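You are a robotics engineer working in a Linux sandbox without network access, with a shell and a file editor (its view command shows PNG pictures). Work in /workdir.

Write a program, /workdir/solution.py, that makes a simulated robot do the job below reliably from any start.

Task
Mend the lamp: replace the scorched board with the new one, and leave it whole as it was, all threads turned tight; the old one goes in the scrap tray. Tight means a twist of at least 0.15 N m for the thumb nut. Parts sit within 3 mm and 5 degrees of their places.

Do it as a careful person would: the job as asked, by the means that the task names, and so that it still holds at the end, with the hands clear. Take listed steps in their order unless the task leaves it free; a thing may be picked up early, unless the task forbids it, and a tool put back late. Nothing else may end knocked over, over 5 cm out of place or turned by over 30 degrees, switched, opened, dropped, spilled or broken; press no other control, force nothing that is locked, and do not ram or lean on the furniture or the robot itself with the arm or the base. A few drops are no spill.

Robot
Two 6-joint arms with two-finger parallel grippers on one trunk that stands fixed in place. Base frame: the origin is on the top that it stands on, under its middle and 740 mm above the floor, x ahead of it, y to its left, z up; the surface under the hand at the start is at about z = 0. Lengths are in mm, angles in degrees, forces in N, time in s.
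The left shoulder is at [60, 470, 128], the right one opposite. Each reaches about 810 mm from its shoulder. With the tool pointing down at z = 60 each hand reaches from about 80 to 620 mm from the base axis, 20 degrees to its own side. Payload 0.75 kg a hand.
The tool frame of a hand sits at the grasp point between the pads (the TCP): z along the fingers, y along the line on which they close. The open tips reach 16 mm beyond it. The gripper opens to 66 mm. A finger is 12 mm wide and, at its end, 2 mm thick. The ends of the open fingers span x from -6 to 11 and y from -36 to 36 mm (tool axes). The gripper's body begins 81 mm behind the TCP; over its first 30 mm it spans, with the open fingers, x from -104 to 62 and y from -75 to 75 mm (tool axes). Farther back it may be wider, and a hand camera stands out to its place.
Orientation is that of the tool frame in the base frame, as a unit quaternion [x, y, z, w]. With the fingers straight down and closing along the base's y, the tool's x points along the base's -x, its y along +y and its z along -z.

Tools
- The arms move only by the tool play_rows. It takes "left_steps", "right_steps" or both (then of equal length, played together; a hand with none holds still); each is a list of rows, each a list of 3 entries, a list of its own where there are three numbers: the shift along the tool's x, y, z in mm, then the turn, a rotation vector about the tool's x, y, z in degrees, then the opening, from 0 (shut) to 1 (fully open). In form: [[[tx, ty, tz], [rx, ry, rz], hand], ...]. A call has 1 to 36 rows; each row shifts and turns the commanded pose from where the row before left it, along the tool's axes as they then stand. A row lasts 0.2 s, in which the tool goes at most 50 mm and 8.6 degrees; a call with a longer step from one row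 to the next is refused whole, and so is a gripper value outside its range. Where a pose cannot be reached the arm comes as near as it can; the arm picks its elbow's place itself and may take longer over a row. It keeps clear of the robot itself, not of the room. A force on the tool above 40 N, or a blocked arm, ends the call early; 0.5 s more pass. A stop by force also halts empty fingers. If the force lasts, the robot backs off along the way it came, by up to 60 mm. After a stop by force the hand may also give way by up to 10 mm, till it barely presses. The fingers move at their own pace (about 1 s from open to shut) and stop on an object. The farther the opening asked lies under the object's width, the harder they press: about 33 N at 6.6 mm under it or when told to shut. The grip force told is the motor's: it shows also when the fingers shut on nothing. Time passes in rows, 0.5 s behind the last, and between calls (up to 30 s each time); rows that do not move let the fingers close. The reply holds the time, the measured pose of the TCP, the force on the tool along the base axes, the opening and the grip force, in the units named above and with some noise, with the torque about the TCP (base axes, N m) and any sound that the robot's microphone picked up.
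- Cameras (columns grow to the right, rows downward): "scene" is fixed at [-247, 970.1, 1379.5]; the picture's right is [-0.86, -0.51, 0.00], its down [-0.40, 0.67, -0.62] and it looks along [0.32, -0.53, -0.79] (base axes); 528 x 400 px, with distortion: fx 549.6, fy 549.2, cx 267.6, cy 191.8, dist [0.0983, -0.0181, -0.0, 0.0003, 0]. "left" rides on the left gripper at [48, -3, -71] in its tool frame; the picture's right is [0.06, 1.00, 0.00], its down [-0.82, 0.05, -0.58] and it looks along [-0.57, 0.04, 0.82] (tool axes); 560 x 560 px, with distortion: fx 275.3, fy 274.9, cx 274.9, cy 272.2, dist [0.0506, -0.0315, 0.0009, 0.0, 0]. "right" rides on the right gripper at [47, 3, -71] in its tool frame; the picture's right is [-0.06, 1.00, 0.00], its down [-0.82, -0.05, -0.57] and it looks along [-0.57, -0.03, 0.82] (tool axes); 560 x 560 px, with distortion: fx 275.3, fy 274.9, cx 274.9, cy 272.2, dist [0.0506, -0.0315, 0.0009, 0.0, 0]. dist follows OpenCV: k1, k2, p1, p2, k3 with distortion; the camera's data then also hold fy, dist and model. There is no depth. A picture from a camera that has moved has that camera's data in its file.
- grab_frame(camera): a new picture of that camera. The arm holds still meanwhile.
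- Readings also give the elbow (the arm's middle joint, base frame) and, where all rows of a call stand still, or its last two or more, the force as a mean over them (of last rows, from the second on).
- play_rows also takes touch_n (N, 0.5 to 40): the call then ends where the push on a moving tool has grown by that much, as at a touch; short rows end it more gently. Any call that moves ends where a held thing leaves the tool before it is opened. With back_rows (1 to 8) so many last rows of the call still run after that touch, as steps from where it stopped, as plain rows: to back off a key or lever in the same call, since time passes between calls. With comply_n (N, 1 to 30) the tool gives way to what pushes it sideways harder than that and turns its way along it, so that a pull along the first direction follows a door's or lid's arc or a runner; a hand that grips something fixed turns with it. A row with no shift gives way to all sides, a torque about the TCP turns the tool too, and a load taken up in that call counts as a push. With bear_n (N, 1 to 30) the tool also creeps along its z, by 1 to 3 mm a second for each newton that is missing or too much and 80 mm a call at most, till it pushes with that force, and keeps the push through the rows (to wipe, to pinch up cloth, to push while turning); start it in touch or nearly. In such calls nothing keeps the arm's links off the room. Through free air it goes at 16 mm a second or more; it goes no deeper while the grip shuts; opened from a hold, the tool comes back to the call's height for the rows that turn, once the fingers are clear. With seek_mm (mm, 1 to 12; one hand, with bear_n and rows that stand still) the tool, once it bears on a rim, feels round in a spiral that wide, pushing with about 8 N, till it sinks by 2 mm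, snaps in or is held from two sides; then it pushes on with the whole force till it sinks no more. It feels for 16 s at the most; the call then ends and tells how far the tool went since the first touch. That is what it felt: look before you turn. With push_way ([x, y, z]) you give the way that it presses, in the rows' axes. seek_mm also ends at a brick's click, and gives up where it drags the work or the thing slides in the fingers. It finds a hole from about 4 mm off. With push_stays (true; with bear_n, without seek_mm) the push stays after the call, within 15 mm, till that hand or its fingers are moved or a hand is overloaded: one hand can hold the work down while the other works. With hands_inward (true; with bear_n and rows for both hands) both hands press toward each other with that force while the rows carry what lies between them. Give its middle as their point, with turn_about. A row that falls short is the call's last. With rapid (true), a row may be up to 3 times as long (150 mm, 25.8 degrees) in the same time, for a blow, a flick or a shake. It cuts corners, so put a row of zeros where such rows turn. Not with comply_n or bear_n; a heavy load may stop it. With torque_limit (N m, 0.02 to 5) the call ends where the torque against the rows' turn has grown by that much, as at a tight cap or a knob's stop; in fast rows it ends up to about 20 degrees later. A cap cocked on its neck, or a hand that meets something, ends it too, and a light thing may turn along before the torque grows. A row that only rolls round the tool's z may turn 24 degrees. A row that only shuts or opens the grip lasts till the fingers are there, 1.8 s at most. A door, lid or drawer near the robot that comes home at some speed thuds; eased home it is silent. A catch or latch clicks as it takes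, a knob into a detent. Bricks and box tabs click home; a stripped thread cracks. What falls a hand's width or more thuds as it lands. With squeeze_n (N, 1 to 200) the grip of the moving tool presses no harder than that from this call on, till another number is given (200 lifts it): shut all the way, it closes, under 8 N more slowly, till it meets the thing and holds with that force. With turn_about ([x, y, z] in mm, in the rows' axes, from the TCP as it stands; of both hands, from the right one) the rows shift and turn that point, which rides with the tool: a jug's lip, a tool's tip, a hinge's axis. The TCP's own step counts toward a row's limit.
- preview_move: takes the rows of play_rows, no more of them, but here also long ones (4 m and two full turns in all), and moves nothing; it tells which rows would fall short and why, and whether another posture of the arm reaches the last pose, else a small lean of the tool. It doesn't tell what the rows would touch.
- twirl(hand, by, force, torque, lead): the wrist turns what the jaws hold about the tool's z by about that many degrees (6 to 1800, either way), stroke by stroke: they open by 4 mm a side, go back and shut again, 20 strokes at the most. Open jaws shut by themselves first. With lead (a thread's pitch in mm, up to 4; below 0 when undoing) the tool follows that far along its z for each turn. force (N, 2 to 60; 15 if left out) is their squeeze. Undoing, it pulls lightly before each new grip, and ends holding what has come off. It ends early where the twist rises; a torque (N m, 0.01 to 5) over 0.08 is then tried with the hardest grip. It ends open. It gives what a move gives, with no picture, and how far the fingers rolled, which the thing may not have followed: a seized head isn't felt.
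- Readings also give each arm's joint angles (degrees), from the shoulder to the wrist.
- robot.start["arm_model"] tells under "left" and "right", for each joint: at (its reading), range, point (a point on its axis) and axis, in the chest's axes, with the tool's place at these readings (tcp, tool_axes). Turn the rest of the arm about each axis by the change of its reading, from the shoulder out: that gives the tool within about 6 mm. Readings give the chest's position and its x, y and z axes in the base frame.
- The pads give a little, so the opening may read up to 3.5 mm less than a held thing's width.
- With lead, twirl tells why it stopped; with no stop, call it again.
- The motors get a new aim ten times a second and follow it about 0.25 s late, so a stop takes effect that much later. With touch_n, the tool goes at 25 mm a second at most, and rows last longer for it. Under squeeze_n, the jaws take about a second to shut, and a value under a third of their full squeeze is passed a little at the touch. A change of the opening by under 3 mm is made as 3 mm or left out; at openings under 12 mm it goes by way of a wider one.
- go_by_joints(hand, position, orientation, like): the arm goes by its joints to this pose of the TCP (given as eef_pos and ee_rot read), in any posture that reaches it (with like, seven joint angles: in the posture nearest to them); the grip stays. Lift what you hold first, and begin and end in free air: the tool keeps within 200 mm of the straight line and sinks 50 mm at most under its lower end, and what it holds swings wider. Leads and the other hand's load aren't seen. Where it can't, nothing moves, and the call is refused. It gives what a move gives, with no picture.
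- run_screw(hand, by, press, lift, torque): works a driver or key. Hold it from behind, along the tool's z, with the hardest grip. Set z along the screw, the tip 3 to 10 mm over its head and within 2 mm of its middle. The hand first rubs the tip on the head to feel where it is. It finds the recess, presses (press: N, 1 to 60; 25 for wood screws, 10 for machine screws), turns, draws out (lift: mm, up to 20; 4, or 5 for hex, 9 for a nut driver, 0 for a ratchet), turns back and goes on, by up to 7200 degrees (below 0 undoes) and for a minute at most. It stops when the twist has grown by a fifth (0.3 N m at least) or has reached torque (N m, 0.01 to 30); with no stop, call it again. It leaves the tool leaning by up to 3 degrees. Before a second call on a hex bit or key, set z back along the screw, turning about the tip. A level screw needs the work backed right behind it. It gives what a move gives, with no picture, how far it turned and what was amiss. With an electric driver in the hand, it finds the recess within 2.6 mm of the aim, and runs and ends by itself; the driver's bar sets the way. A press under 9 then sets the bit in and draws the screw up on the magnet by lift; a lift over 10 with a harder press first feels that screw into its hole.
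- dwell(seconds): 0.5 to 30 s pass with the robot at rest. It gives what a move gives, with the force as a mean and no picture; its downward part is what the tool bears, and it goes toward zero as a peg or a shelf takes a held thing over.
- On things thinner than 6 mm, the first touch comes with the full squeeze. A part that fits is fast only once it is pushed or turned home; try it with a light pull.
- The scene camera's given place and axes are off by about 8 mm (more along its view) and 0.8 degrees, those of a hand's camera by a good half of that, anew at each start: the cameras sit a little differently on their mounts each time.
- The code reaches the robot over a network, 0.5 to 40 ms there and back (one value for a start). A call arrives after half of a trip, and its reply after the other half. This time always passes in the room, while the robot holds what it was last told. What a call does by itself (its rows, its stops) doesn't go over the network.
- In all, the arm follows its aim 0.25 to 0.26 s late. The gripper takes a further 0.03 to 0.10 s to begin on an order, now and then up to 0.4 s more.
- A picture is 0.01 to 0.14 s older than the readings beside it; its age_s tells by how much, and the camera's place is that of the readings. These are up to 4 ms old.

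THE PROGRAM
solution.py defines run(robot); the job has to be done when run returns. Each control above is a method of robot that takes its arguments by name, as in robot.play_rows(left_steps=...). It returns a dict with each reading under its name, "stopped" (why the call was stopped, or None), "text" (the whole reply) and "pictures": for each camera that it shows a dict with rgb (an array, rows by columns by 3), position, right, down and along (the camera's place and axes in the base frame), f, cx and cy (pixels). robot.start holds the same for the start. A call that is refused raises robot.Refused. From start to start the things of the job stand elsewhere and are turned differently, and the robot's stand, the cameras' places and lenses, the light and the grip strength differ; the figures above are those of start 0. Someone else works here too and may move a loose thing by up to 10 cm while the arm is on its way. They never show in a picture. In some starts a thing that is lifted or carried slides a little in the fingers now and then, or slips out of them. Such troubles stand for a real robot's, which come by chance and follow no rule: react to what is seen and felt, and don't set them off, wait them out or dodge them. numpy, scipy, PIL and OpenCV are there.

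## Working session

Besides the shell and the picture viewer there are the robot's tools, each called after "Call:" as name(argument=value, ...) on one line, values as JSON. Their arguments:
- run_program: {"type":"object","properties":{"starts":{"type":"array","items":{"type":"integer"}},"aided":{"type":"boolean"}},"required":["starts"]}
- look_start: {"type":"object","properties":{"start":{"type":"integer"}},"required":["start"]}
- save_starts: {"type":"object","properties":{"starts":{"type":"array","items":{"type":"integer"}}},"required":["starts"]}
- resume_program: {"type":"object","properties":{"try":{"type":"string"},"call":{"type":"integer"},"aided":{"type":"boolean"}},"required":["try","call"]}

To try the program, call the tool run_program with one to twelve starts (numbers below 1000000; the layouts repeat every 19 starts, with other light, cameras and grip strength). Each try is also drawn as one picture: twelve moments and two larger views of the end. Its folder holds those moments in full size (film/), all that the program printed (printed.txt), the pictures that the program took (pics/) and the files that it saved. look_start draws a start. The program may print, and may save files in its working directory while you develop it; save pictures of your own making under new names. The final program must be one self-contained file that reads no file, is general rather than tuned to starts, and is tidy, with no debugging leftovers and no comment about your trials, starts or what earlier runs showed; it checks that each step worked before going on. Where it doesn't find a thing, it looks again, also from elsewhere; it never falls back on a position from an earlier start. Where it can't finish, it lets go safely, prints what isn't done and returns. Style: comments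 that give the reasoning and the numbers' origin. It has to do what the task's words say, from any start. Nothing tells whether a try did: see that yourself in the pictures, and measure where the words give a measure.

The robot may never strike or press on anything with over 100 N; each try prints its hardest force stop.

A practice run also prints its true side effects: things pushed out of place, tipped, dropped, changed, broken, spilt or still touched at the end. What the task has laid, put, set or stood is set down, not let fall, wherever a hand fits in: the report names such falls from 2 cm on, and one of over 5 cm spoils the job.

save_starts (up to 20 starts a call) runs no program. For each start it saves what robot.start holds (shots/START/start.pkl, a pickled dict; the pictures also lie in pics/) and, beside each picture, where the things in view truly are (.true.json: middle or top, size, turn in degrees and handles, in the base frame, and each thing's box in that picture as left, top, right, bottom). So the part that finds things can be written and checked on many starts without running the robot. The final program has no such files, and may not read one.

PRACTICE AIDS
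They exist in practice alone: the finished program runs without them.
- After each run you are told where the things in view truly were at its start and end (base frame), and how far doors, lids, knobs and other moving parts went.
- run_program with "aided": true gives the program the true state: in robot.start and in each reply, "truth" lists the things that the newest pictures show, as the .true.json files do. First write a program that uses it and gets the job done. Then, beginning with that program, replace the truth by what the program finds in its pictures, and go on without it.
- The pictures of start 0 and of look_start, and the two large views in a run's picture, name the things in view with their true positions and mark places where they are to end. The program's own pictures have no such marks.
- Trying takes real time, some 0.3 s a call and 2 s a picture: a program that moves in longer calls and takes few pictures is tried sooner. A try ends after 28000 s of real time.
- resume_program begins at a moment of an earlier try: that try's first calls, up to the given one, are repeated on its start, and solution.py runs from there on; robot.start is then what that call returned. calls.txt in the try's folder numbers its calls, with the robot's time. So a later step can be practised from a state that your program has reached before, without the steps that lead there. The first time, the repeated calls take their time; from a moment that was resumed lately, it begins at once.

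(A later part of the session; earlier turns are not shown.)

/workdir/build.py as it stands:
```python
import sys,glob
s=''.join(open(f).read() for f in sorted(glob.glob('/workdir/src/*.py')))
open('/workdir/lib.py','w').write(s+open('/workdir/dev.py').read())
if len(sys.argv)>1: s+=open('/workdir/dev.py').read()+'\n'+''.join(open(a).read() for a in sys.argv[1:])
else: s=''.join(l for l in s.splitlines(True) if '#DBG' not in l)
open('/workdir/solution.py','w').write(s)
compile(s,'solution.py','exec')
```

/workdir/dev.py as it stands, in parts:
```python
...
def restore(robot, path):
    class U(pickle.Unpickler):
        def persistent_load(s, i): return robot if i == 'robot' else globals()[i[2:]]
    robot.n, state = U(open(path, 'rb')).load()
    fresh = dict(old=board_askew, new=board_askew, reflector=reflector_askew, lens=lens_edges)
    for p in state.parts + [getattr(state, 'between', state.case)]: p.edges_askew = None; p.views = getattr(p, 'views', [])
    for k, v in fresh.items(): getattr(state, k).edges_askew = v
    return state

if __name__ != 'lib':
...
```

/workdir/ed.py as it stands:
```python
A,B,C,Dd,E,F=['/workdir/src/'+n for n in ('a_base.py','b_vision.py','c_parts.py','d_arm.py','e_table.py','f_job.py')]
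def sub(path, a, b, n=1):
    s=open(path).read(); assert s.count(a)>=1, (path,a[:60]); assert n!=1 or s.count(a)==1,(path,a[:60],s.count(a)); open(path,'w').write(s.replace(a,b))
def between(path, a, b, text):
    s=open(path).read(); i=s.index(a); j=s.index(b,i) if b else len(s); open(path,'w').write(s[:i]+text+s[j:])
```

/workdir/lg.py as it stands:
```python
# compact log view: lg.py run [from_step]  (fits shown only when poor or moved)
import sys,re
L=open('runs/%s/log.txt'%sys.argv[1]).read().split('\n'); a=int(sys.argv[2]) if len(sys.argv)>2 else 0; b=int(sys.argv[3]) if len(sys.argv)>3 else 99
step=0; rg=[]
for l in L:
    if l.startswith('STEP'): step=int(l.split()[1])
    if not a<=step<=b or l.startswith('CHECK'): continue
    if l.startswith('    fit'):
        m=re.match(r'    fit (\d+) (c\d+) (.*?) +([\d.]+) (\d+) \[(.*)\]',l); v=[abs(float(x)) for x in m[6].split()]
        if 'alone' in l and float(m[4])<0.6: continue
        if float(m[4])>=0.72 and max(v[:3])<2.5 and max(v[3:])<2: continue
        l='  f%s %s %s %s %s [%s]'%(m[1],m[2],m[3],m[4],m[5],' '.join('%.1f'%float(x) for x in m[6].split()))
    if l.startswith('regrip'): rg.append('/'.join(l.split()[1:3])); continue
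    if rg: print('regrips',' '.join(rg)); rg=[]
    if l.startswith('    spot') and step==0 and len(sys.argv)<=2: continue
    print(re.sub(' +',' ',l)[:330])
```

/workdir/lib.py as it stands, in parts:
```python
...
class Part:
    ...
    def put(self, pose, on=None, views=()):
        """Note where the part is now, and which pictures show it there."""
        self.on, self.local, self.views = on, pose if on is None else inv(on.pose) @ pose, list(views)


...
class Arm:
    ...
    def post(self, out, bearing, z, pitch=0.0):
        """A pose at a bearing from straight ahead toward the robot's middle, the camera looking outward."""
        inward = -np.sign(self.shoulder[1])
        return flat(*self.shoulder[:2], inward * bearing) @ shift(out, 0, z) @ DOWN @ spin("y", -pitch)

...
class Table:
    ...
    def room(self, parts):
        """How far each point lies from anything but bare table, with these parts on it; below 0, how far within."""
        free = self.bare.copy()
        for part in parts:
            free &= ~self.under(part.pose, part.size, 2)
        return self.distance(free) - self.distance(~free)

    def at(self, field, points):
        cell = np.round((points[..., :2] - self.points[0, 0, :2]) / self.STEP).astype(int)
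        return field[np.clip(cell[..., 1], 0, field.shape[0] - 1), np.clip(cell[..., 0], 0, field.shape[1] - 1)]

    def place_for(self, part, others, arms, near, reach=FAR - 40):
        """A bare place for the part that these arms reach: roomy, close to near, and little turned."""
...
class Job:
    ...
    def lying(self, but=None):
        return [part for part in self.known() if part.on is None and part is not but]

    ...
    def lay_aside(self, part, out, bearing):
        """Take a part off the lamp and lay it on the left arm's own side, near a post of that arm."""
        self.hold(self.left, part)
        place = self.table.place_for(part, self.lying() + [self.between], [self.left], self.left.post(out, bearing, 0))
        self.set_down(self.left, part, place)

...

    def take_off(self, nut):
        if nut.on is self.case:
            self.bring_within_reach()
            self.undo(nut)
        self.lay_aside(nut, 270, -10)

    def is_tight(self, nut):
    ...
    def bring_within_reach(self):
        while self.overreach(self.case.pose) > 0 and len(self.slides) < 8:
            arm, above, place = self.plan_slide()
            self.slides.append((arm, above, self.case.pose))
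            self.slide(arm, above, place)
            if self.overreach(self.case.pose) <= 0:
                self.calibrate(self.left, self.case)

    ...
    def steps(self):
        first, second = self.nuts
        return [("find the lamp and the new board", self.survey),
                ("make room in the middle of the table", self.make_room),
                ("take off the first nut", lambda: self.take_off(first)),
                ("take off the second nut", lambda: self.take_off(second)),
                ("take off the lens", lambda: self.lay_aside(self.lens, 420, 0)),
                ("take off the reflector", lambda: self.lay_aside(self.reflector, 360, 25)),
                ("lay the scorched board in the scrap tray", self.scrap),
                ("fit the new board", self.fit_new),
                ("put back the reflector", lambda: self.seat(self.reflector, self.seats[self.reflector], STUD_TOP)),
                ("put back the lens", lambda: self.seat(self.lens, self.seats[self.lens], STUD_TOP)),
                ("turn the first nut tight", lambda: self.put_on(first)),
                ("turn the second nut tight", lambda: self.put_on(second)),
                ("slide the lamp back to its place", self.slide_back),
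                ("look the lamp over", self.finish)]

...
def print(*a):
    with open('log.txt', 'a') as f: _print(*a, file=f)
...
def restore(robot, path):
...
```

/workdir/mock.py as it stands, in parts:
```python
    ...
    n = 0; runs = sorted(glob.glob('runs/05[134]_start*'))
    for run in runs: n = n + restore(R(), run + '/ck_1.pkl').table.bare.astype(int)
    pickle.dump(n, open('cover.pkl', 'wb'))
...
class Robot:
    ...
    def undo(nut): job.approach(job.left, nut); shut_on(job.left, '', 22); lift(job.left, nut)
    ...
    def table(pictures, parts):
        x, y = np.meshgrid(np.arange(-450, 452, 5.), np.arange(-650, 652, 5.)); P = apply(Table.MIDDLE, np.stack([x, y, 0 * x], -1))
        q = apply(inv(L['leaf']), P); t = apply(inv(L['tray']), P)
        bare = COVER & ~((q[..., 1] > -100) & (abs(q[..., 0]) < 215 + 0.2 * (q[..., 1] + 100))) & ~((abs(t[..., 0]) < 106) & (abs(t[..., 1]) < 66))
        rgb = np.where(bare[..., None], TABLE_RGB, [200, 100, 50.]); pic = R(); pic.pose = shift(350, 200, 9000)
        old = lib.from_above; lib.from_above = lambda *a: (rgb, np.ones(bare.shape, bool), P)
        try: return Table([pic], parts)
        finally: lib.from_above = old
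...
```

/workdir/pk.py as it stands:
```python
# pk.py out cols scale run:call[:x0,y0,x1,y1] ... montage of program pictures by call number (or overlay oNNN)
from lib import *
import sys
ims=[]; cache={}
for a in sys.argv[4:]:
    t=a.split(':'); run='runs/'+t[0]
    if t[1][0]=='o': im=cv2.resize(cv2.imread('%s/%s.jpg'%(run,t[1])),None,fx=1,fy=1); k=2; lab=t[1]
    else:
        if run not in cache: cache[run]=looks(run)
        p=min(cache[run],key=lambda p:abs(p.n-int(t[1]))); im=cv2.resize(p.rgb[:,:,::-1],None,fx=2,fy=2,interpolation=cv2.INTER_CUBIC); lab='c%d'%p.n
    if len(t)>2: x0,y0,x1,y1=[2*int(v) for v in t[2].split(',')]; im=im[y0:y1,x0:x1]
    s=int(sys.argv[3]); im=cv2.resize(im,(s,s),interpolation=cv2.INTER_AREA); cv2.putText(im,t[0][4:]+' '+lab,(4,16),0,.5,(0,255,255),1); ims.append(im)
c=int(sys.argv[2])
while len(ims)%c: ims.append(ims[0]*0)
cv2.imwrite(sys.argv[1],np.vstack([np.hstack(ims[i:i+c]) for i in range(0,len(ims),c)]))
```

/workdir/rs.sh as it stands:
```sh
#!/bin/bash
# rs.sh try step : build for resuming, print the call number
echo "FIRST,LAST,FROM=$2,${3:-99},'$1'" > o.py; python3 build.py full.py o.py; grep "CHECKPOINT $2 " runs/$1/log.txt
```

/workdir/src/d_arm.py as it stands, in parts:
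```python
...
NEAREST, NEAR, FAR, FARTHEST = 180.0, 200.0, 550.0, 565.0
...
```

```bash
cd /workdir && cat mv.py; python3 mv.py 19000 19001 19004 19009 19013 19014 19017 19018; ls -t v | head -3
```

```text
from mock import *
ims=[]
for seed in map(int,sys.argv[1:]):
    n,job,L=play_one(seed); print(seed,brief(L),[x[1] for x in n if 'back to' not in x[0]])
    T=job.table
    im=np.dstack([T.bare*160]*3).astype(np.uint8); im[T.headroom==0]=(0,0,120)
    for p,col in zip(job.parts,[(255,100,0),(0,80,160),(0,200,0),(255,255,255),(0,0,255),(0,255,255),(255,0,255),(255,0,255)]):
        if p.local is not None and p.on is None: im[T.under(p.pose,p.size)]=col
    for a in (job.left,job.right): im[abs(np.linalg.norm(T.points[...,:2]-a.shoulder[:2],axis=-1)-550)<3]=(0,200,200)
    im=np.ascontiguousarray(im[::-1][20:250,10:170]); im=cv2.resize(im,None,fx=1.6,fy=1.6,interpolation=cv2.INTER_NEAREST); cv2.putText(im,str(seed),(3,15),0,.5,(0,255,0),1); ims.append(im)
k=min(5,len(ims))
while len(ims)%k: ims.append(ims[0]*0)
cv2.imwrite('v/a.png',np.vstack([np.hstack(ims[i:i+k]) for i in range(0,len(ims),k)]))
19000 leaf(613,164,-91) case(359,108,-119) new(205,326,113) tray(315,-210,-109) []
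19001 leaf(576,-14,-89) case(364,79,-80) new(89,235,179) tray(335,-208,-144) ['(slide left)']
19004 leaf(565,26,-94) case(337,148,-78) new(204,23,75) tray(289,-267,-82) []
19009 leaf(625,181,-89) case(333,29,-156) new(221,384,-88) tray(174,-203,-56) []
19013 leaf(620,-18,-73) case(311,41,-68) new(298,317,-124) tray(235,-251,-128) ['(slide left)']
19014 leaf(504,151,-90) case(188,87,-93) new(302,322,145) tray(211,-201,-70) []
19017 leaf(551,177,-88) case(301,63,-84) new(215,341,103) tray(282,-221,-111) ['(slide left)']
19018 leaf(600,100,-90) case(276,182,-93) new(400,254,-71) tray(288,-112,-108) []
a.png
m.png
f_046_606.jpg
```

View /workdir/v/a.png

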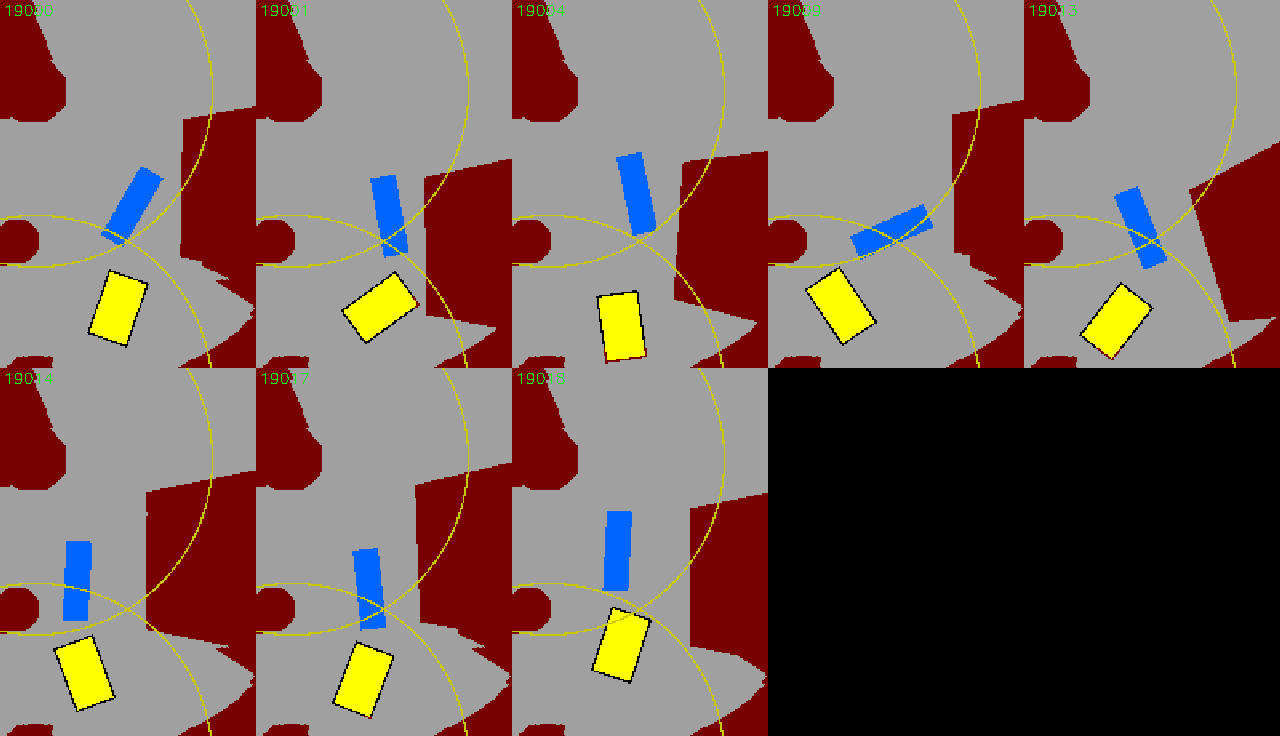

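```bash
cd /workdir && python3 - <<'E'
from ed import *
sub(F,'''    def take_off(self, nut):
        if nut.on is self.case:
            self.bring_within_reach()
            self.undo(nut)
        self.lay_aside(nut, 270, -10)
''','''    def take_off(self, nut, bearing):
        if nut.on is self.case:
            self.bring_within_reach()
            self.undo(nut)
        self.lay_aside(nut, NEAR + 100, bearing)  # even if someone moves it by 100 mm, it can still be gripped
''')
sub(F,'self.take_off(first))','self.take_off(first, -26))')
sub(F,'self.take_off(second))','self.take_off(second, -12))')
E
python3 build.py full.py; for m in nut lens reflector; do echo == $m; MOVE=$m timeout 190 python3 mock.py 19000 19114 | grep -v "(slide"; done
```

```text
== nut
6 ('fit the new board', '(draw new board)') [19005, 19024, 19043, 19062, 19081, 19100]
== lens
8 ('put back the lens', 'load hits leaflet') [19019, 19033, 19052, 19057, 19074, 19093, 19104]
7 ('put back the lens', 'hand hits leaflet') [19033, 19052, 19057, 19074, 19093, 19104, 19109]
6 ('fit the new board', '(draw new board)') [19005, 19024, 19043, 19062, 19081, 19100]
== reflector
6 ('fit the new board', '(draw new board)') [19005, 19024, 19043, 19062, 19081, 19100]
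```

```bash
cd /workdir && timeout 400 python3 mock.py 1000 1190 | grep -v "(slide"; python3 - <<'E'
import glob
from lib import *
class R: pass
# real maps: how much bare table surrounds the new nut places
out=[]
for run in sorted(glob.glob('runs/0[56][0134]_start*')):
    if not os.path.exists(run+'/ck_1.pkl'): continue
    job=restore(R(),run+'/ck_1.pkl'); job.left.robot=None
    pl=[]
    for nut,b in zip(job.nuts,(-26,-12)):
        p=job.table.place_for(nut,job.lying()+[job.between],[job.left],job.left.post(300,b,0)); nut.put(p); pl.append((tuple(p[:2,3].astype(int).tolist()),int(job.table.at(job.table.room([]),p[:3,3]))))
    out.append(tuple(pl))
import collections
for k,v in collections.Counter(out).most_common(40): print(v,k)
E
```

```text
2 ('fit the new board', '(draw new board)') [1088, 1164]
3 (((330, 590), 90), ((350, 520), 160))
3 (((330, 580), 90), ((370, 520), 150))
3 (((330, 600), 120), ((350, 530), 186))
2 (((330, 600), 120), ((350, 530), 190))
2 (((330, 480), 90), ((400, 480), 90))
2 (((330, 430), 90), ((400, 430), 90))
2 (((330, 600), 110), ((350, 530), 176))
2 (((330, 530), 90), ((400, 530), 90))
2 (((330, 590), 85), ((350, 520), 155))
1 (((330, 600), 105), ((350, 530), 177))
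1 (((330, 600), 113), ((350, 530), 180))
1 (((330, 600), 144), ((350, 530), 180))
1 (((330, 600), 105), ((350, 530), 171))
1 (((330, 600), 164), ((350, 530), 192))
1 (((330, 600), 127), ((350, 530), 193))
1 (((330, 600), 130), ((350, 530), 198))
1 (((330, 600), 143), ((350, 530), 183))
1 (((330, 600), 80), ((350, 530), 151))
1 (((330, 600), 125), ((350, 530), 195))
1 (((330, 600), 134), ((350, 530), 193))
1 (((330, 600), 95), ((350, 530), 167))
1 (((330, 600), 120), ((350, 530), 187))
1 (((330, 600), 146), ((350, 530), 180))
1 (((330, 600), 102), ((350, 530), 170))
1 (((330, 600), 175), ((350, 530), 197))
1 (((330, 600), 135), ((350, 530), 193))
1 (((330, 600), 130), ((350, 530), 197))
1 (((330, 600), 155), ((350, 530), 185))
1 (((330, 590), 87), ((350, 520), 161))
1 (((330, 600), 126), ((350, 530), 193))
1 (((330, 600), 126), ((350, 530), 188))
1 (((330, 600), 117), ((350, 530), 182))
1 (((330, 600), 140), ((350, 530), 185))
1 (((330, 600), 108), ((350, 530), 175))
1 (((330, 600), 170), ((350, 530), 194))
1 (((330, 600), 157), ((350, 530), 197))
```

```bash
cd /workdir && python3 - <<'E'
from ed import *
sub('dev.py',"    return state\n","    for arm in (state.left, state.right): arm.barred = getattr(arm, 'barred', [])\n    return state\n")
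E
./rs.sh 060_start281 6 7
```

```text
CHECKPOINT 6 call 236 t 330.3
```

Call:
resume_program(try="060_start281", call=236, aided=true)

```text
start 281: the program ran to its end; ended at 499 s after 132 calls; force stops 0; side effects: none; picture: runs/063_start281/film.png
truly, at the start (base frame, mm): lamp case middle [310.0, 136.0, 33.0], turned -119.0 degrees; new board middle [294.0, 376.0, 6.0], turned 120.0 degrees; lamp reflector middle [310.0, 136.0, 41.0], turned -119.0 degrees; lamp lens middle [310.0, 136.0, 57.0], turned -119.0 degrees; thumb nut middle [359.0, 226.0, 63.0], turned -119.0 degrees; thumb nut middle [260.0, 45.0, 63.0], turned -119.0 degrees; scrap tray top [250.0, -208.0, 4.0], turned -110.0 degrees; scrap tray middle [250.0, -208.0, 14.0], turned -110.0 degrees; leaflet middle [583.0, 94.0, 133.0], turned -77.0 degrees
truly, at the end (base frame, mm): lamp case middle [309.0, 136.0, 33.0], turned -119.0 degrees; new board middle [294.0, 376.0, 6.0], turned 120.0 degrees; lamp reflector middle [149.0, 255.0, 9.0], turned -134.0 degrees; lamp lens middle [404.0, 540.0, 8.0], turned -74.0 degrees; thumb nut middle [323.0, 528.0, 8.0], turned -175.0 degrees; thumb nut middle [336.0, 457.0, 8.0], turned -162.0 degrees; scorched board middle [245.0, -207.0, 10.0], turned -109.0 degrees; scrap tray top [246.0, -207.0, 4.0], turned -110.0 degrees; scrap tray middle [246.0, -207.0, 14.0], turned -110.0 degrees; leaflet middle [583.0, 94.0, 133.0], turned -77.0 degrees
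```

```bash
cd /workdir && python3 lg.py 063_start281 6 | grep -v "spot.*tray" | cut -c1-200; python3 pk.py v/a.png 4 320 063_start281:316 063_start281:322 063_start281:334 063_start281:345
```

```text
STEP 6 lay the scorched board in the scrap tray call 236 t 0
lift scorched board [-0.11 0.29 12.02 0.02 0.02 -0.17] [0.4, -0.4, -6.6]
lower scorched board 6 [6.03 6.1 ] [ 0.77 -0.06 -0.06 0.01 -0.12 0.03]
lower scorched board -1.5 [0.6 0.95] [ 0.58 0.7 -0.77 0.17 -0.05 0.01]
cal right 5 [-0. -0.36 0.24 0.18 0.41 2.9 0.02 -0.01 -0.07 -0.08 0. -0.05 -3.34 0.04 -2.9 ] 5.9
 f38 c301 scorched board 0.98 246 [-6.8 -2.5 -1.1 0.0 0.0 0.9]
 f45 c303 scorched board 0.0 0 [-0.4 0.6 0.0 -0.0 -0.0 0.1]
Could not lay the scorched board in the scrap tray: the scorched board is not between the fingers.
STEP 6 lay the scorched board in the scrap tray call 308 t 424
 f52 c314 scorched board 0.0 0 [0.0 -0.2 -0.0 0.0 -0.0 0.0]
 spot 53 c317 scorched board 0.99 250 [82.78 -5.84 -1.06] -104.7 0.0 0.16s
borne [ 1.01 -5.08 -0.66 -1.74 0.38 0.42] [0.8, 0.1, 8.7]
drawn [18.32 -7.93 -0.77 -1.42 -0.53 -1.07] [-6.7, -8.9, 9.3]
 f61 c334 scorched board 0.16 60 [1.5 0.7 -0.0 -0.0 0.0 -1.2]
 spot 62 c337 scorched board 0.99 250 [141.23 -3.42 -0.72] -108.5 0.0 0.15s
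lower scorched board 6 [6.04 6.16] [ 0.68 0.23 -0.1 -0.03 -0.28 -0.28]
lower scorched board -1.5 [0.27 0.02] [ 0.21 -0.15 -0.15 -0.18 -0.12 -0.18]
 f77 c368 scorched board 0.99 222 [0.2 -5.0 0.7 0.0 -0.0 0.1]
The lamp is mended.
END call 368 t 499.4
```

View /workdir/v/a.png

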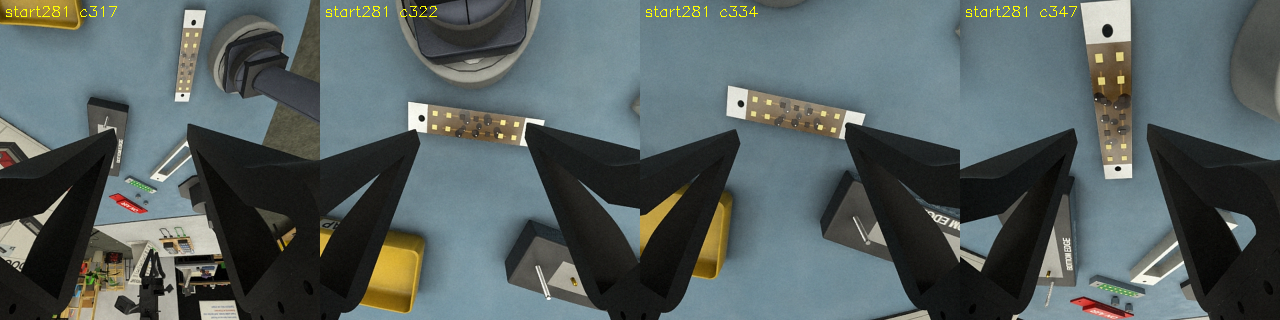

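```bash
cd /workdir && python3 build.py full.py && tail -3 solution.py
```

```text
        for arm in (job.left, job.right): arm.robot = robot; arm.read(robot.start)
        PATCH(job)
    return job
```

Call:
run_program(starts=[286,287,288,289,290,291,292,293,294,295,296,297])

```text
start 286: the program ran to its end; ended at 960 s after 709 calls; force stops 0; side effects: none; picture: runs/064_start286/film.png
truly, at the start (base frame, mm): lamp case middle [364.0, 79.0, 33.0], turned -80.0 degrees; new board middle [89.0, 235.0, 6.0], turned 179.0 degrees; lamp reflector middle [364.0, 79.0, 41.0], turned -80.0 degrees; lamp lens middle [364.0, 79.0, 57.0], turned -80.0 degrees; thumb nut middle [346.0, 181.0, 63.0], turned -80.0 degrees; thumb nut middle [381.0, -22.0, 63.0], turned -80.0 degrees; scrap tray top [335.0, -208.0, 4.0], turned -144.0 degrees; scrap tray middle [335.0, -208.0, 14.0], turned -144.0 degrees; leaflet middle [576.0, -14.0, 133.0], turned -89.0 degrees
truly, at the end (base frame, mm): lamp case middle [365.0, 83.0, 33.0], turned -80.0 degrees; lamp reflector middle [365.0, 83.0, 41.0], turned -80.0 degrees; lamp lens middle [365.0, 82.0, 57.0], turned -80.0 degrees; thumb nut middle [348.0, 185.0, 63.0], turned 150.0 degrees; thumb nut middle [383.0, -18.0, 63.0], turned 174.0 degrees; scorched board middle [332.0, -206.0, 10.0], turned -144.0 degrees; scrap tray top [333.0, -204.0, 4.0], turned -144.0 degrees; scrap tray middle [333.0, -204.0, 14.0], turned -144.0 degrees

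start 287: the program ran to its end; ended at 920 s after 684 calls; force stops 0; side effects: none; picture: runs/064_start287/film.png
truly, at the start (base frame, mm): lamp case middle [428.0, 71.0, 33.0], turned -92.0 degrees; new board middle [265.0, 222.0, 6.0], turned -128.0 degrees; lamp reflector middle [428.0, 71.0, 41.0], turned -92.0 degrees; lamp lens middle [428.0, 71.0, 57.0], turned -92.0 degrees; thumb nut middle [432.0, 174.0, 63.0], turned -92.0 degrees; thumb nut middle [424.0, -32.0, 63.0], turned -92.0 degrees; scrap tray top [213.0, -181.0, 4.0], turned 77.0 degrees; scrap tray middle [213.0, -181.0, 14.0], turned 77.0 degrees; leaflet middle [651.0, -200.0, 133.0], turned -88.0 degrees
truly, at the end (base frame, mm): lamp case middle [424.0, 63.0, 33.0], turned -93.0 degrees; lamp reflector middle [425.0, 64.0, 41.0], turned -93.0 degrees; lamp lens middle [424.0, 64.0, 57.0], turned -93.0 degrees; thumb nut middle [430.0, 166.0, 63.0], turned 146.0 degrees; thumb nut middle [419.0, -40.0, 63.0], turned 108.0 degrees; scorched board middle [208.0, -180.0, 10.0], turned -104.0 degrees; scrap tray top [208.0, -180.0, 4.0], turned 76.0 degrees; scrap tray middle [208.0, -180.0, 14.0], turned 76.0 degrees

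start 288: the program ran to its end; ended at 856 s after 639 calls; force stops 0; side effects: none; picture: runs/064_start288/film.png
truly, at the start (base frame, mm): lamp case middle [247.0, 159.0, 33.0], turned -164.0 degrees; new board middle [346.0, 307.0, 6.0], turned -42.0 degrees; lamp reflector middle [247.0, 159.0, 41.0], turned -164.0 degrees; lamp lens middle [247.0, 159.0, 57.0], turned -164.0 degrees; thumb nut middle [345.0, 188.0, 63.0], turned -164.0 degrees; thumb nut middle [148.0, 131.0, 63.0], turned -164.0 degrees; scrap tray top [289.0, -184.0, 4.0], turned -81.0 degrees; scrap tray middle [289.0, -184.0, 14.0], turned -81.0 degrees; leaflet middle [598.0, 179.0, 133.0], turned -100.0 degrees
truly, at the end (base frame, mm): lamp case middle [243.0, 170.0, 33.0], turned -163.0 degrees; lamp reflector middle [244.0, 169.0, 41.0], turned -163.0 degrees; lamp lens middle [243.0, 169.0, 57.0], turned -163.0 degrees; thumb nut middle [341.0, 200.0, 63.0], turned 66.0 degrees; thumb nut middle [144.0, 139.0, 63.0], turned 82.0 degrees; scorched board middle [294.0, -184.0, 10.0], turned -80.0 degrees; scrap tray top [294.0, -182.0, 4.0], turned -80.0 degrees; scrap tray middle [294.0, -182.0, 14.0], turned -80.0 degrees

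start 289: the program ran to its end; ended at 1199 s after 848 calls; force stops 1, the hardest at 40 N; side effects: none; picture: runs/064_start289/film.png
truly, at the start (base frame, mm): lamp case middle [337.0, 148.0, 33.0], turned -78.0 degrees; new board middle [204.0, 23.0, 6.0], turned 75.0 degrees; lamp reflector middle [337.0, 148.0, 41.0], turned -78.0 degrees; lamp lens middle [337.0, 148.0, 57.0], turned -78.0 degrees; thumb nut middle [316.0, 249.0, 63.0], turned -78.0 degrees; thumb nut middle [357.0, 47.0, 63.0], turned -78.0 degrees; scrap tray top [289.0, -267.0, 4.0], turned -82.0 degrees; leaflet middle [565.0, 26.0, 133.0], turned -94.0 degrees; scrap tray middle [289.0, -267.0, 14.0], turned -82.0 degrees
truly, at the end (base frame, mm): lamp case middle [330.0, 149.0, 33.0], turned -80.0 degrees; lamp reflector middle [330.0, 149.0, 41.0], turned -81.0 degrees; lamp lens middle [330.0, 148.0, 57.0], turned 99.0 degrees; thumb nut middle [313.0, 250.0, 63.0], turned 166.0 degrees; thumb nut middle [348.0, 47.0, 63.0], turned 139.0 degrees; scorched board middle [285.0, -267.0, 10.0], turned -82.0 degrees; scrap tray top [284.0, -268.0, 4.0], turned -82.0 degrees; scrap tray middle [284.0, -268.0, 14.0], turned -82.0 degrees

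start 290: the program ran to its end; ended at 808 s after 597 calls; force stops 0; side effects: none; picture: runs/064_start290/film.png
truly, at the start (base frame, mm): lamp case middle [372.0, 190.0, 33.0], turned -97.0 degrees; new board middle [78.0, 339.0, 6.0], turned -169.0 degrees; lamp reflector middle [372.0, 190.0, 41.0], turned -97.0 degrees; lamp lens middle [372.0, 190.0, 57.0], turned -97.0 degrees; thumb nut middle [384.0, 292.0, 63.0], turned -97.0 degrees; thumb nut middle [360.0, 87.0, 63.0], turned -97.0 degrees; scrap tray top [182.0, 116.0, 4.0], turned 99.0 degrees
truly, at the end (base frame, mm): lamp case middle [364.0, 192.0, 33.0], turned -98.0 degrees; lamp reflector middle [364.0, 192.0, 41.0], turned -98.0 degrees; lamp lens middle [364.0, 192.0, 57.0], turned -98.0 degrees; thumb nut middle [378.0, 294.0, 63.0], turned 113.0 degrees; thumb nut middle [350.0, 90.0, 63.0], turned 139.0 degrees; scorched board middle [181.0, 117.0, 10.0], turned -81.0 degrees; scrap tray top [182.0, 116.0, 4.0], turned 99.0 degrees; scrap tray middle [182.0, 116.0, 14.0], turned 99.0 degrees

start 291: the program ran to its end; ended at 988 s after 728 calls; force stops 0; side effects: none; picture: runs/064_start291/film.png
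truly, at the start (base frame, mm): lamp case middle [416.0, 74.0, 33.0], turned -95.0 degrees; new board middle [174.0, 229.0, 6.0], turned 160.0 degrees; lamp reflector middle [416.0, 74.0, 41.0], turned -95.0 degrees; lamp lens middle [416.0, 74.0, 57.0], turned -95.0 degrees; thumb nut middle [424.0, 176.0, 63.0], turned -95.0 degrees; thumb nut middle [408.0, -29.0, 63.0], turned -95.0 degrees; scrap tray top [218.0, -213.0, 4.0], turned 63.0 degrees; scrap tray middle [218.0, -213.0, 14.0], turned 63.0 degrees; leaflet middle [669.0, -6.0, 133.0], turned -86.0 degrees
truly, at the end (base frame, mm): lamp case middle [424.0, 78.0, 33.0], turned -94.0 degrees; lamp reflector middle [424.0, 78.0, 41.0], turned -94.0 degrees; lamp lens middle [425.0, 78.0, 57.0], turned -94.0 degrees; thumb nut middle [432.0, 181.0, 63.0], turned 133.0 degrees; thumb nut middle [416.0, -24.0, 63.0], turned 126.0 degrees; scorched board middle [214.0, -209.0, 10.0], turned -118.0 degrees; scrap tray top [214.0, -211.0, 4.0], turned 63.0 degrees; scrap tray middle [214.0, -211.0, 14.0], turned 63.0 degrees

start 292: the program ran to its end; ended at 1000 s after 709 calls; force stops 0; side effects: none; picture: runs/064_start292/film.png
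truly, at the start (base frame, mm): lamp case middle [430.0, -37.0, 33.0], turned -125.0 degrees; new board middle [252.0, 128.0, 6.0], turned 103.0 degrees; lamp reflector middle [430.0, -37.0, 41.0], turned -125.0 degrees; lamp lens middle [430.0, -37.0, 57.0], turned -125.0 degrees; thumb nut middle [489.0, 48.0, 63.0], turned -125.0 degrees; thumb nut middle [371.0, -121.0, 63.0], turned -125.0 degrees; scrap tray top [407.0, -322.0, 4.0], turned -58.0 degrees; scrap tray middle [407.0, -322.0, 14.0], turned -58.0 degrees; leaflet middle [670.0, -21.0, 133.0], turned -94.0 degrees
truly, at the end (base frame, mm): lamp case middle [424.0, -35.0, 33.0], turned -126.0 degrees; lamp reflector middle [424.0, -35.0, 41.0], turned -126.0 degrees; lamp lens middle [424.0, -35.0, 57.0], turned -126.0 degrees; thumb nut middle [484.0, 49.0, 63.0], turned 110.0 degrees; thumb nut middle [363.0, -118.0, 63.0], turned 82.0 degrees; scorched board middle [410.0, -319.0, 10.0], turned 121.0 degrees; scrap tray top [411.0, -320.0, 4.0], turned -58.0 degrees; scrap tray middle [411.0, -320.0, 14.0], turned -58.0 degrees

start 293: the program ran to its end; ended at 859 s after 619 calls; force stops 0; side effects: none; picture: runs/064_start293/film.png
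truly, at the start (base frame, mm): lamp case middle [211.0, 46.0, 33.0], turned -110.0 degrees; new board middle [235.0, 281.0, 6.0], turned -27.0 degrees; lamp reflector middle [211.0, 46.0, 41.0], turned -110.0 degrees; lamp lens middle [211.0, 46.0, 57.0], turned -110.0 degrees; thumb nut middle [245.0, 143.0, 63.0], turned -110.0 degrees; thumb nut middle [176.0, -51.0, 63.0], turned -110.0 degrees; scrap tray top [327.0, -257.0, 4.0], turned -59.0 degrees; scrap tray middle [327.0, -257.0, 14.0], turned -59.0 degrees; leaflet middle [592.0, 41.0, 133.0], turned -101.0 degrees
truly, at the end (base frame, mm): lamp case middle [205.0, 49.0, 33.0], turned -111.0 degrees; lamp reflector middle [205.0, 50.0, 41.0], turned -111.0 degrees; lamp lens middle [205.0, 50.0, 57.0], turned -111.0 degrees; thumb nut middle [242.0, 145.0, 63.0], turned 118.0 degrees; thumb nut middle [169.0, -47.0, 63.0], turned 110.0 degrees; scorched board middle [328.0, -256.0, 10.0], turned -59.0 degrees; scrap tray top [327.0, -257.0, 4.0], turned -59.0 degrees; scrap tray middle [327.0, -257.0, 14.0], turned -59.0 degrees

start 294: the program ran to its end; ended at 874 s after 652 calls; force stops 0; side effects: none; picture: runs/064_start294/film.png
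truly, at the start (base frame, mm): lamp case middle [333.0, 29.0, 33.0], turned -156.0 degrees; new board middle [221.0, 384.0, 6.0], turned -88.0 degrees; lamp reflector middle [333.0, 29.0, 41.0], turned -156.0 degrees; lamp lens middle [333.0, 29.0, 57.0], turned -156.0 degrees; thumb nut middle [427.0, 71.0, 63.0], turned -156.0 degrees; thumb nut middle [239.0, -13.0, 63.0], turned -156.0 degrees; scrap tray top [174.0, -203.0, 4.0], turned -56.0 degrees; scrap tray middle [174.0, -203.0, 14.0], turned -56.0 degrees; leaflet middle [625.0, 181.0, 133.0], turned -89.0 degrees
truly, at the end (base frame, mm): lamp case middle [328.0, 38.0, 33.0], turned -154.0 degrees; lamp reflector middle [329.0, 38.0, 41.0], turned -154.0 degrees; lamp lens middle [329.0, 38.0, 57.0], turned -154.0 degrees; thumb nut middle [421.0, 83.0, 63.0], turned 66.0 degrees; thumb nut middle [236.0, -6.0, 63.0], turned 74.0 degrees; scorched board middle [174.0, -204.0, 10.0], turned -56.0 degrees; scrap tray top [174.0, -203.0, 4.0], turned -56.0 degrees; scrap tray middle [174.0, -203.0, 14.0], turned -56.0 degrees

start 295: the program ran to its end; ended at 852 s after 614 calls; force stops 0; side effects: none; picture: runs/064_start295/film.png
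truly, at the start (base frame, mm): lamp case middle [242.0, 99.0, 33.0], turned -107.0 degrees; new board middle [403.0, 206.0, 6.0], turned -120.0 degrees; lamp reflector middle [242.0, 99.0, 41.0], turned -107.0 degrees; lamp lens middle [242.0, 99.0, 57.0], turned -107.0 degrees; thumb nut middle [272.0, 198.0, 63.0], turned -107.0 degrees; thumb nut middle [212.0, 1.0, 63.0], turned -107.0 degrees; scrap tray top [243.0, -224.0, 4.0], turned -124.0 degrees; scrap tray middle [243.0, -224.0, 14.0], turned -124.0 degrees; leaflet middle [608.0, 11.0, 133.0], turned -101.0 degrees
truly, at the end (base frame, mm): lamp case middle [237.0, 103.0, 33.0], turned -109.0 degrees; lamp reflector middle [237.0, 104.0, 41.0], turned -109.0 degrees; lamp lens middle [237.0, 103.0, 57.0], turned -108.0 degrees; thumb nut middle [269.0, 200.0, 63.0], turned 118.0 degrees; thumb nut middle [204.0, 5.0, 63.0], turned 128.0 degrees; scorched board middle [237.0, -221.0, 10.0], turned -124.0 degrees; scrap tray top [238.0, -221.0, 4.0], turned -124.0 degrees; scrap tray middle [238.0, -221.0, 14.0], turned -124.0 degrees

start 296: the program ran to its end; ended at 895 s after 658 calls; force stops 0; side effects: none; picture: runs/064_start296/film.png
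truly, at the start (base frame, mm): lamp case middle [263.0, 96.0, 33.0], turned -77.0 degrees; new board middle [302.0, 404.0, 6.0], turned 119.0 degrees; lamp reflector middle [263.0, 96.0, 41.0], turned -77.0 degrees; lamp lens middle [263.0, 96.0, 57.0], turned -77.0 degrees; thumb nut middle [240.0, 197.0, 63.0], turned -77.0 degrees; thumb nut middle [285.0, -4.0, 63.0], turned -77.0 degrees; scrap tray top [257.0, -199.0, 4.0], turned -116.0 degrees; scrap tray middle [257.0, -199.0, 14.0], turned -116.0 degrees; leaflet middle [634.0, 209.0, 133.0], turned -101.0 degrees
truly, at the end (base frame, mm): lamp case middle [254.0, 97.0, 33.0], turned -79.0 degrees; lamp reflector middle [253.0, 98.0, 41.0], turned -79.0 degrees; lamp lens middle [253.0, 97.0, 57.0], turned -79.0 degrees; thumb nut middle [234.0, 198.0, 63.0], turned 140.0 degrees; thumb nut middle [273.0, -4.0, 63.0], turned 143.0 degrees; scorched board middle [253.0, -197.0, 10.0], turned -117.0 degrees; scrap tray top [253.0, -196.0, 4.0], turned -116.0 degrees; scrap tray middle [253.0, -196.0, 14.0], turned -116.0 degrees

start 297: the program ran to its end; ended at 869 s after 634 calls; force stops 0; side effects: none; picture: runs/064_start297/film.png
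truly, at the start (base frame, mm): lamp case middle [339.0, 129.0, 33.0], turned -112.0 degrees; new board middle [223.0, 398.0, 6.0], turned 123.0 degrees; lamp reflector middle [339.0, 129.0, 41.0], turned -112.0 degrees; lamp lens middle [339.0, 129.0, 57.0], turned -112.0 degrees; thumb nut middle [378.0, 224.0, 63.0], turned -112.0 degrees; thumb nut middle [300.0, 33.0, 63.0], turned -112.0 degrees; scrap tray top [245.0, -191.0, 4.0], turned -82.0 degrees; scrap tray middle [245.0, -191.0, 14.0], turned -82.0 degrees; leaflet middle [571.0, 111.0, 133.0], turned -84.0 degrees
truly, at the end (base frame, mm): lamp case middle [332.0, 133.0, 33.0], turned -113.0 degrees; lamp reflector middle [333.0, 132.0, 41.0], turned -113.0 degrees; lamp lens middle [333.0, 132.0, 57.0], turned -113.0 degrees; thumb nut middle [372.0, 227.0, 63.0], turned 151.0 degrees; thumb nut middle [292.0, 38.0, 63.0], turned 106.0 degrees; scorched board middle [245.0, -192.0, 10.0], turned -82.0 degrees; scrap tray top [245.0, -191.0, 4.0], turned -82.0 degrees; scrap tray middle [245.0, -191.0, 14.0], turned -82.0 degrees
```

```bash
cd /workdir && python3 lg.py 064_start289 4 9 | grep -v "spot.*tray" | cut -c1-220; grep -hE "Could not|Not done|Traceback" runs/064_*/log.txt | cut -c1-120 | sort | uniq -c
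```

```text
STEP 4 take off the lens call 206 t 298
lift lens [-0.39 0.24 12.23 -0.06 -0.01 -0.08] [1.1, -0.5, -6.3]
depth 18.828999932741148 0.9871794871794872
 [call 219 play_rows t=315] {} stopped in row 6 (left hand): the held thing left the tool; the commanded pose is now the measured one
Could not take off the lens: stopped in row 6 (left hand): the held thing left the tool; the commanded pose is now the measured one.
STEP 4 take off the lens call 224 t 320
 f204 c229 lens 0.0 0 [0.0 0.0 -0.0 0.0 0.0 0.0]
 spot 214 c232 lens 0.21 127 [446.16 222.94 0.79] -83.6 0.0 0.48s
 spot 224 c234 lens 0.21 127 [445.63 224.25 1.38] 96.6 0.0 0.47s
 spot 234 c236 lens 0.21 97 [443.02 221.75 0.05] -83.6 0.0 0.48s
 fallen c236 lens 0.8 480 [443.07 222.34 6.5 ] 96.3 176.2 23.56s
 f526 c241 lens 0.72 132 [-0.4 -0.5 1.0 -2.8 -0.0 -0.0]
 f527 c243 lens 0.83 698 [-0.1 -0.5 0.9 -3.3 0.1 0.0]
 f531 c263 lens 0.63 249 [-0.2 0.3 0.2 3.7 0.0 -0.0]
 f532 c263 lens 0.67 127 [-0.8 -0.5 0.3 -2.9 0.1 -0.0]
 f557 c281 lens 0.62 136 [-15.0 2.5 -0.5 -0.0 -0.1 0.7]
 f564 c287 lens 0.57 145 [-0.1 0.2 -0.2 -0.0 -0.1 -0.0]
 f571 c289 lens 0.68 141 [0.3 -0.1 -0.1 0.0 -0.1 0.0]
 f579 c296 lens 0.7 139 [0.1 0.1 -0.1 0.1 -0.5 0.0]
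 f587 c301 lens 0.71 140 [-0.1 -0.0 0.1 -0.0 0.1 -0.0]
 f595 c303 lens 0.71 140 [-0.0 0.0 0.0 0.0 0.0 0.0]
lower lens 6 [6.34 6.24] [ 0.99 0.47 -0.29 0. -0.2 0.18]
 f603 c305 lens 0.71 140 [0.0 0.0 0.0 0.1 0.0 -0.0]
lower lens -1.5 [-0.65 -0.97] [ 0.14 0.68 0.81 0.07 -0.16 0.44]
 f610 c308 lens 0.71 163 [-0.7 -0.1 -1.1 0.0 0.1 -0.4]
STEP 5 take off the reflector call 308 t 473
lift reflector [ 0.54 -0.07 12.24 0.03 -0.09 0.09] [2.6, -2.8, -5.1]
lower reflector 6 [6.12 6.18] [-0.1 -0.38 -0.15 0.12 -0.1 0.24]
lower reflector -1.5 [-0.86 -0.13] [ 0.65 0.43 0.49 0.1 0.23 -0.4 ]
STEP 6 lay the scorched board in the scrap tray call 334 t 506
lift scorched board [ 0.51 -0.51 12.54 0.3 0.21 -0.04] [0.9, -1.2, -6.4]
lower scorched board 6 [5.16 4.7 ] [-1.36 -0.3 1.07 -0.25 0.04 -0.07]
lower scorched board -1.5 [-0.19 -0.11] [-0.85 -0.28 0.15 0.02 0.11 -0.02]
cal right 5 [ -0. -0.27 0. -0.07 2.76 -0.92 0.01 -0.02 -0.03 -0.12 0.02 -0.07 11.02 -12.04 0.98] 3.7
 f654 c396 scorched board 0.03 16 [1.4 0.7 0.0 -0.0 -0.0 -0.1]
 spot 655 c399 scorched board 0.99 250 [245.5 -58.95 0.46] -78.3 0.0 0.15s
lower scorched board 6 [6. 6.23] [ 0.22 0.62 -0.11 0.14 -0.13 0.06]
lower scorched board -1.5 [0.95 0.81] [-0.84 -0.64 -0.88 -0.09 0.08 0.05]
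 f669 c424 scorched board 0.99 224 [-0.4 -4.4 0.9 0.0 -0.0 -0.2]
STEP 7 fit the new board call 424 t 623
 [call 441 play_rows t=647] {} stopped in row 6 (left hand): the held thing left the tool; the commanded pose is now the measured one
Could not fit the new board: stopped in row 6 (left hand): the held thing left the tool; the commanded pose is now the measured one.
STEP 7 fit the new board call 446 t 652
 f679 c452 new board 0.06 15 [1.9 -1.7 -0.4 -0.0 -0.0 -0.6]
 fallen c459 new board 0.85 334 [186.17 276.29 3.67] 76.0 175.5 13.48s
 f906 c464 new board 0.7 373 [-0.1 -0.1 0.1 -0.5 -0.0 -0.0]
 f907 c464 new board 0.6 65 [-2.8 -0.0 0.6 0.8 0.9 0.0]
 f908 c466 new board 0.7 397 [0.0 -0.1 -0.2 0.1 -0.2 0.1]
 f909 c466 new board 0.54 59 [-2.8 -0.1 -0.0 1.3 1.1 -0.1]
 [call 469 play_rows t=696] {} stops so far: 1, the hardest at 40 N / stopped in row 3 (left hand): the force on the tool passed its limit at 40 N (the readings are from after the stop); the commanded pose is now the mea
Could not fit the new board: stopped in row 3 (left hand): the force on the tool passed its limit at 40 N (the readings are from after the stop); the commanded pose is now the measured one.
STEP 7 fit the new board call 474 t 702
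 f910 c480 new board 0.69 469 [-0.1 0.0 0.0 -0.2 0.0 -0.0]
 f911 c480 new board 0.6 62 [-2.2 0.0 0.6 0.4 0.8 -0.0]
 f913 c482 new board 0.38 57 [-1.6 -0.0 -0.1 0.7 0.6 -0.0]
Could not fit the new board: the new board is not between the fingers.
STEP 7 fit the new board call 487 t 716
 f914 c493 new board 0.71 656 [-0.4 0.2 -0.6 5.5 -0.1 -0.0]
 f921 c515 new board 0.92 64 [-3.2 -0.0 0.3 -0.2 1.4 -0.2]
 f922 c533 new board 0.99 228 [-3.6 0.9 -0.0 0.0 -0.0 -0.2]
lower new board 1.5 [2.8 2.08] [ 0.86 0.31 -0.94 -0.31 -0.32 -0.02]
lower new board -1.5 [-0.26 -0.44] [ 0.34 0.77 0.35 -0.05 -0.21 0.25]
STEP 8 put back the reflector call 568 t 826
lower reflector 24.5 [24.27 24.38] [ 0.01 -0.27 0.17 0.02 0.05 -0.14]
lower reflector -1.5 [-1.47 -1.13] [-0.25 0. 1.3 0.07 0.19 0.24]
 f944 c604 lamp case alone 0.67 77 [-0.1 -0.0 -0.0 -0.0 -0.0 0.2]
STEP 9 put back the lens call 604 t 867
 f952 c610 lens 0.68 163 [-0.2 0.0 -0.1 0.0 0.0 -0.1]
 f959 c612 lens 0.71 153 [0.1 0.3 -0.2 0.0 0.2 -0.0]
 f967 c619 lens 0.71 140 [0.3 0.1 0.1 -0.0 0.2 0.1]
 f977 c625 lens 0.71 141 [-0.1 0.1 -2.6 0.3 0.7 -0.1]
 f985 c629 lens 0.71 141 [0.0 -0.1 -0.1 0.0 -0.1 -0.0]
 f993 c635 lens 0.7 142 [-0.1 0.1 0.2 0.1 0.3 0.0]
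lower lens 6.5 [7.22 6.12] [ 0.09 -0.08 -0.17 -0.34 -0.06 -0.04]
 f1001 c637 lens 0.7 138 [0.1 -0.0 -0.1 0.1 -0.3 -0.0]
lower lens -1.5 [ 0.02 -0.19] [-0.28 -0.44 0.08 -0.07 0.03 0.04]
 f1008 c640 lamp case 0.69 223 [-0.5 0.2 -0.4 -0.1 -0.1 0.1]
 f1009 c640 lamp case alone 0.67 77 [0.1 -0.2 -0.0 0.0 -0.0 0.1]
 f1016 c640 lens 0.66 151 [-0.1 0.4 -0.1 -0.0 -0.1 -0.2]
      1 Could not fit the new board: stopped in row 3 (left hand): the force on the tool passed its limit at 40 N (the readings 
      1 Could not fit the new board: stopped in row 6 (left hand): the held thing left the tool; the commanded pose is now the m
      1 Could not fit the new board: stopped in row 9 (left hand): the held thing left the tool; the commanded pose is now the m
      1 Could not fit the new board: the new board is not between the fingers.
      1 Could not take off the lens: stopped in row 6 (left hand): the held thing left the tool; the commanded pose is now the m
      1 Could not turn the first nut tight: the first nut does not go on.
```

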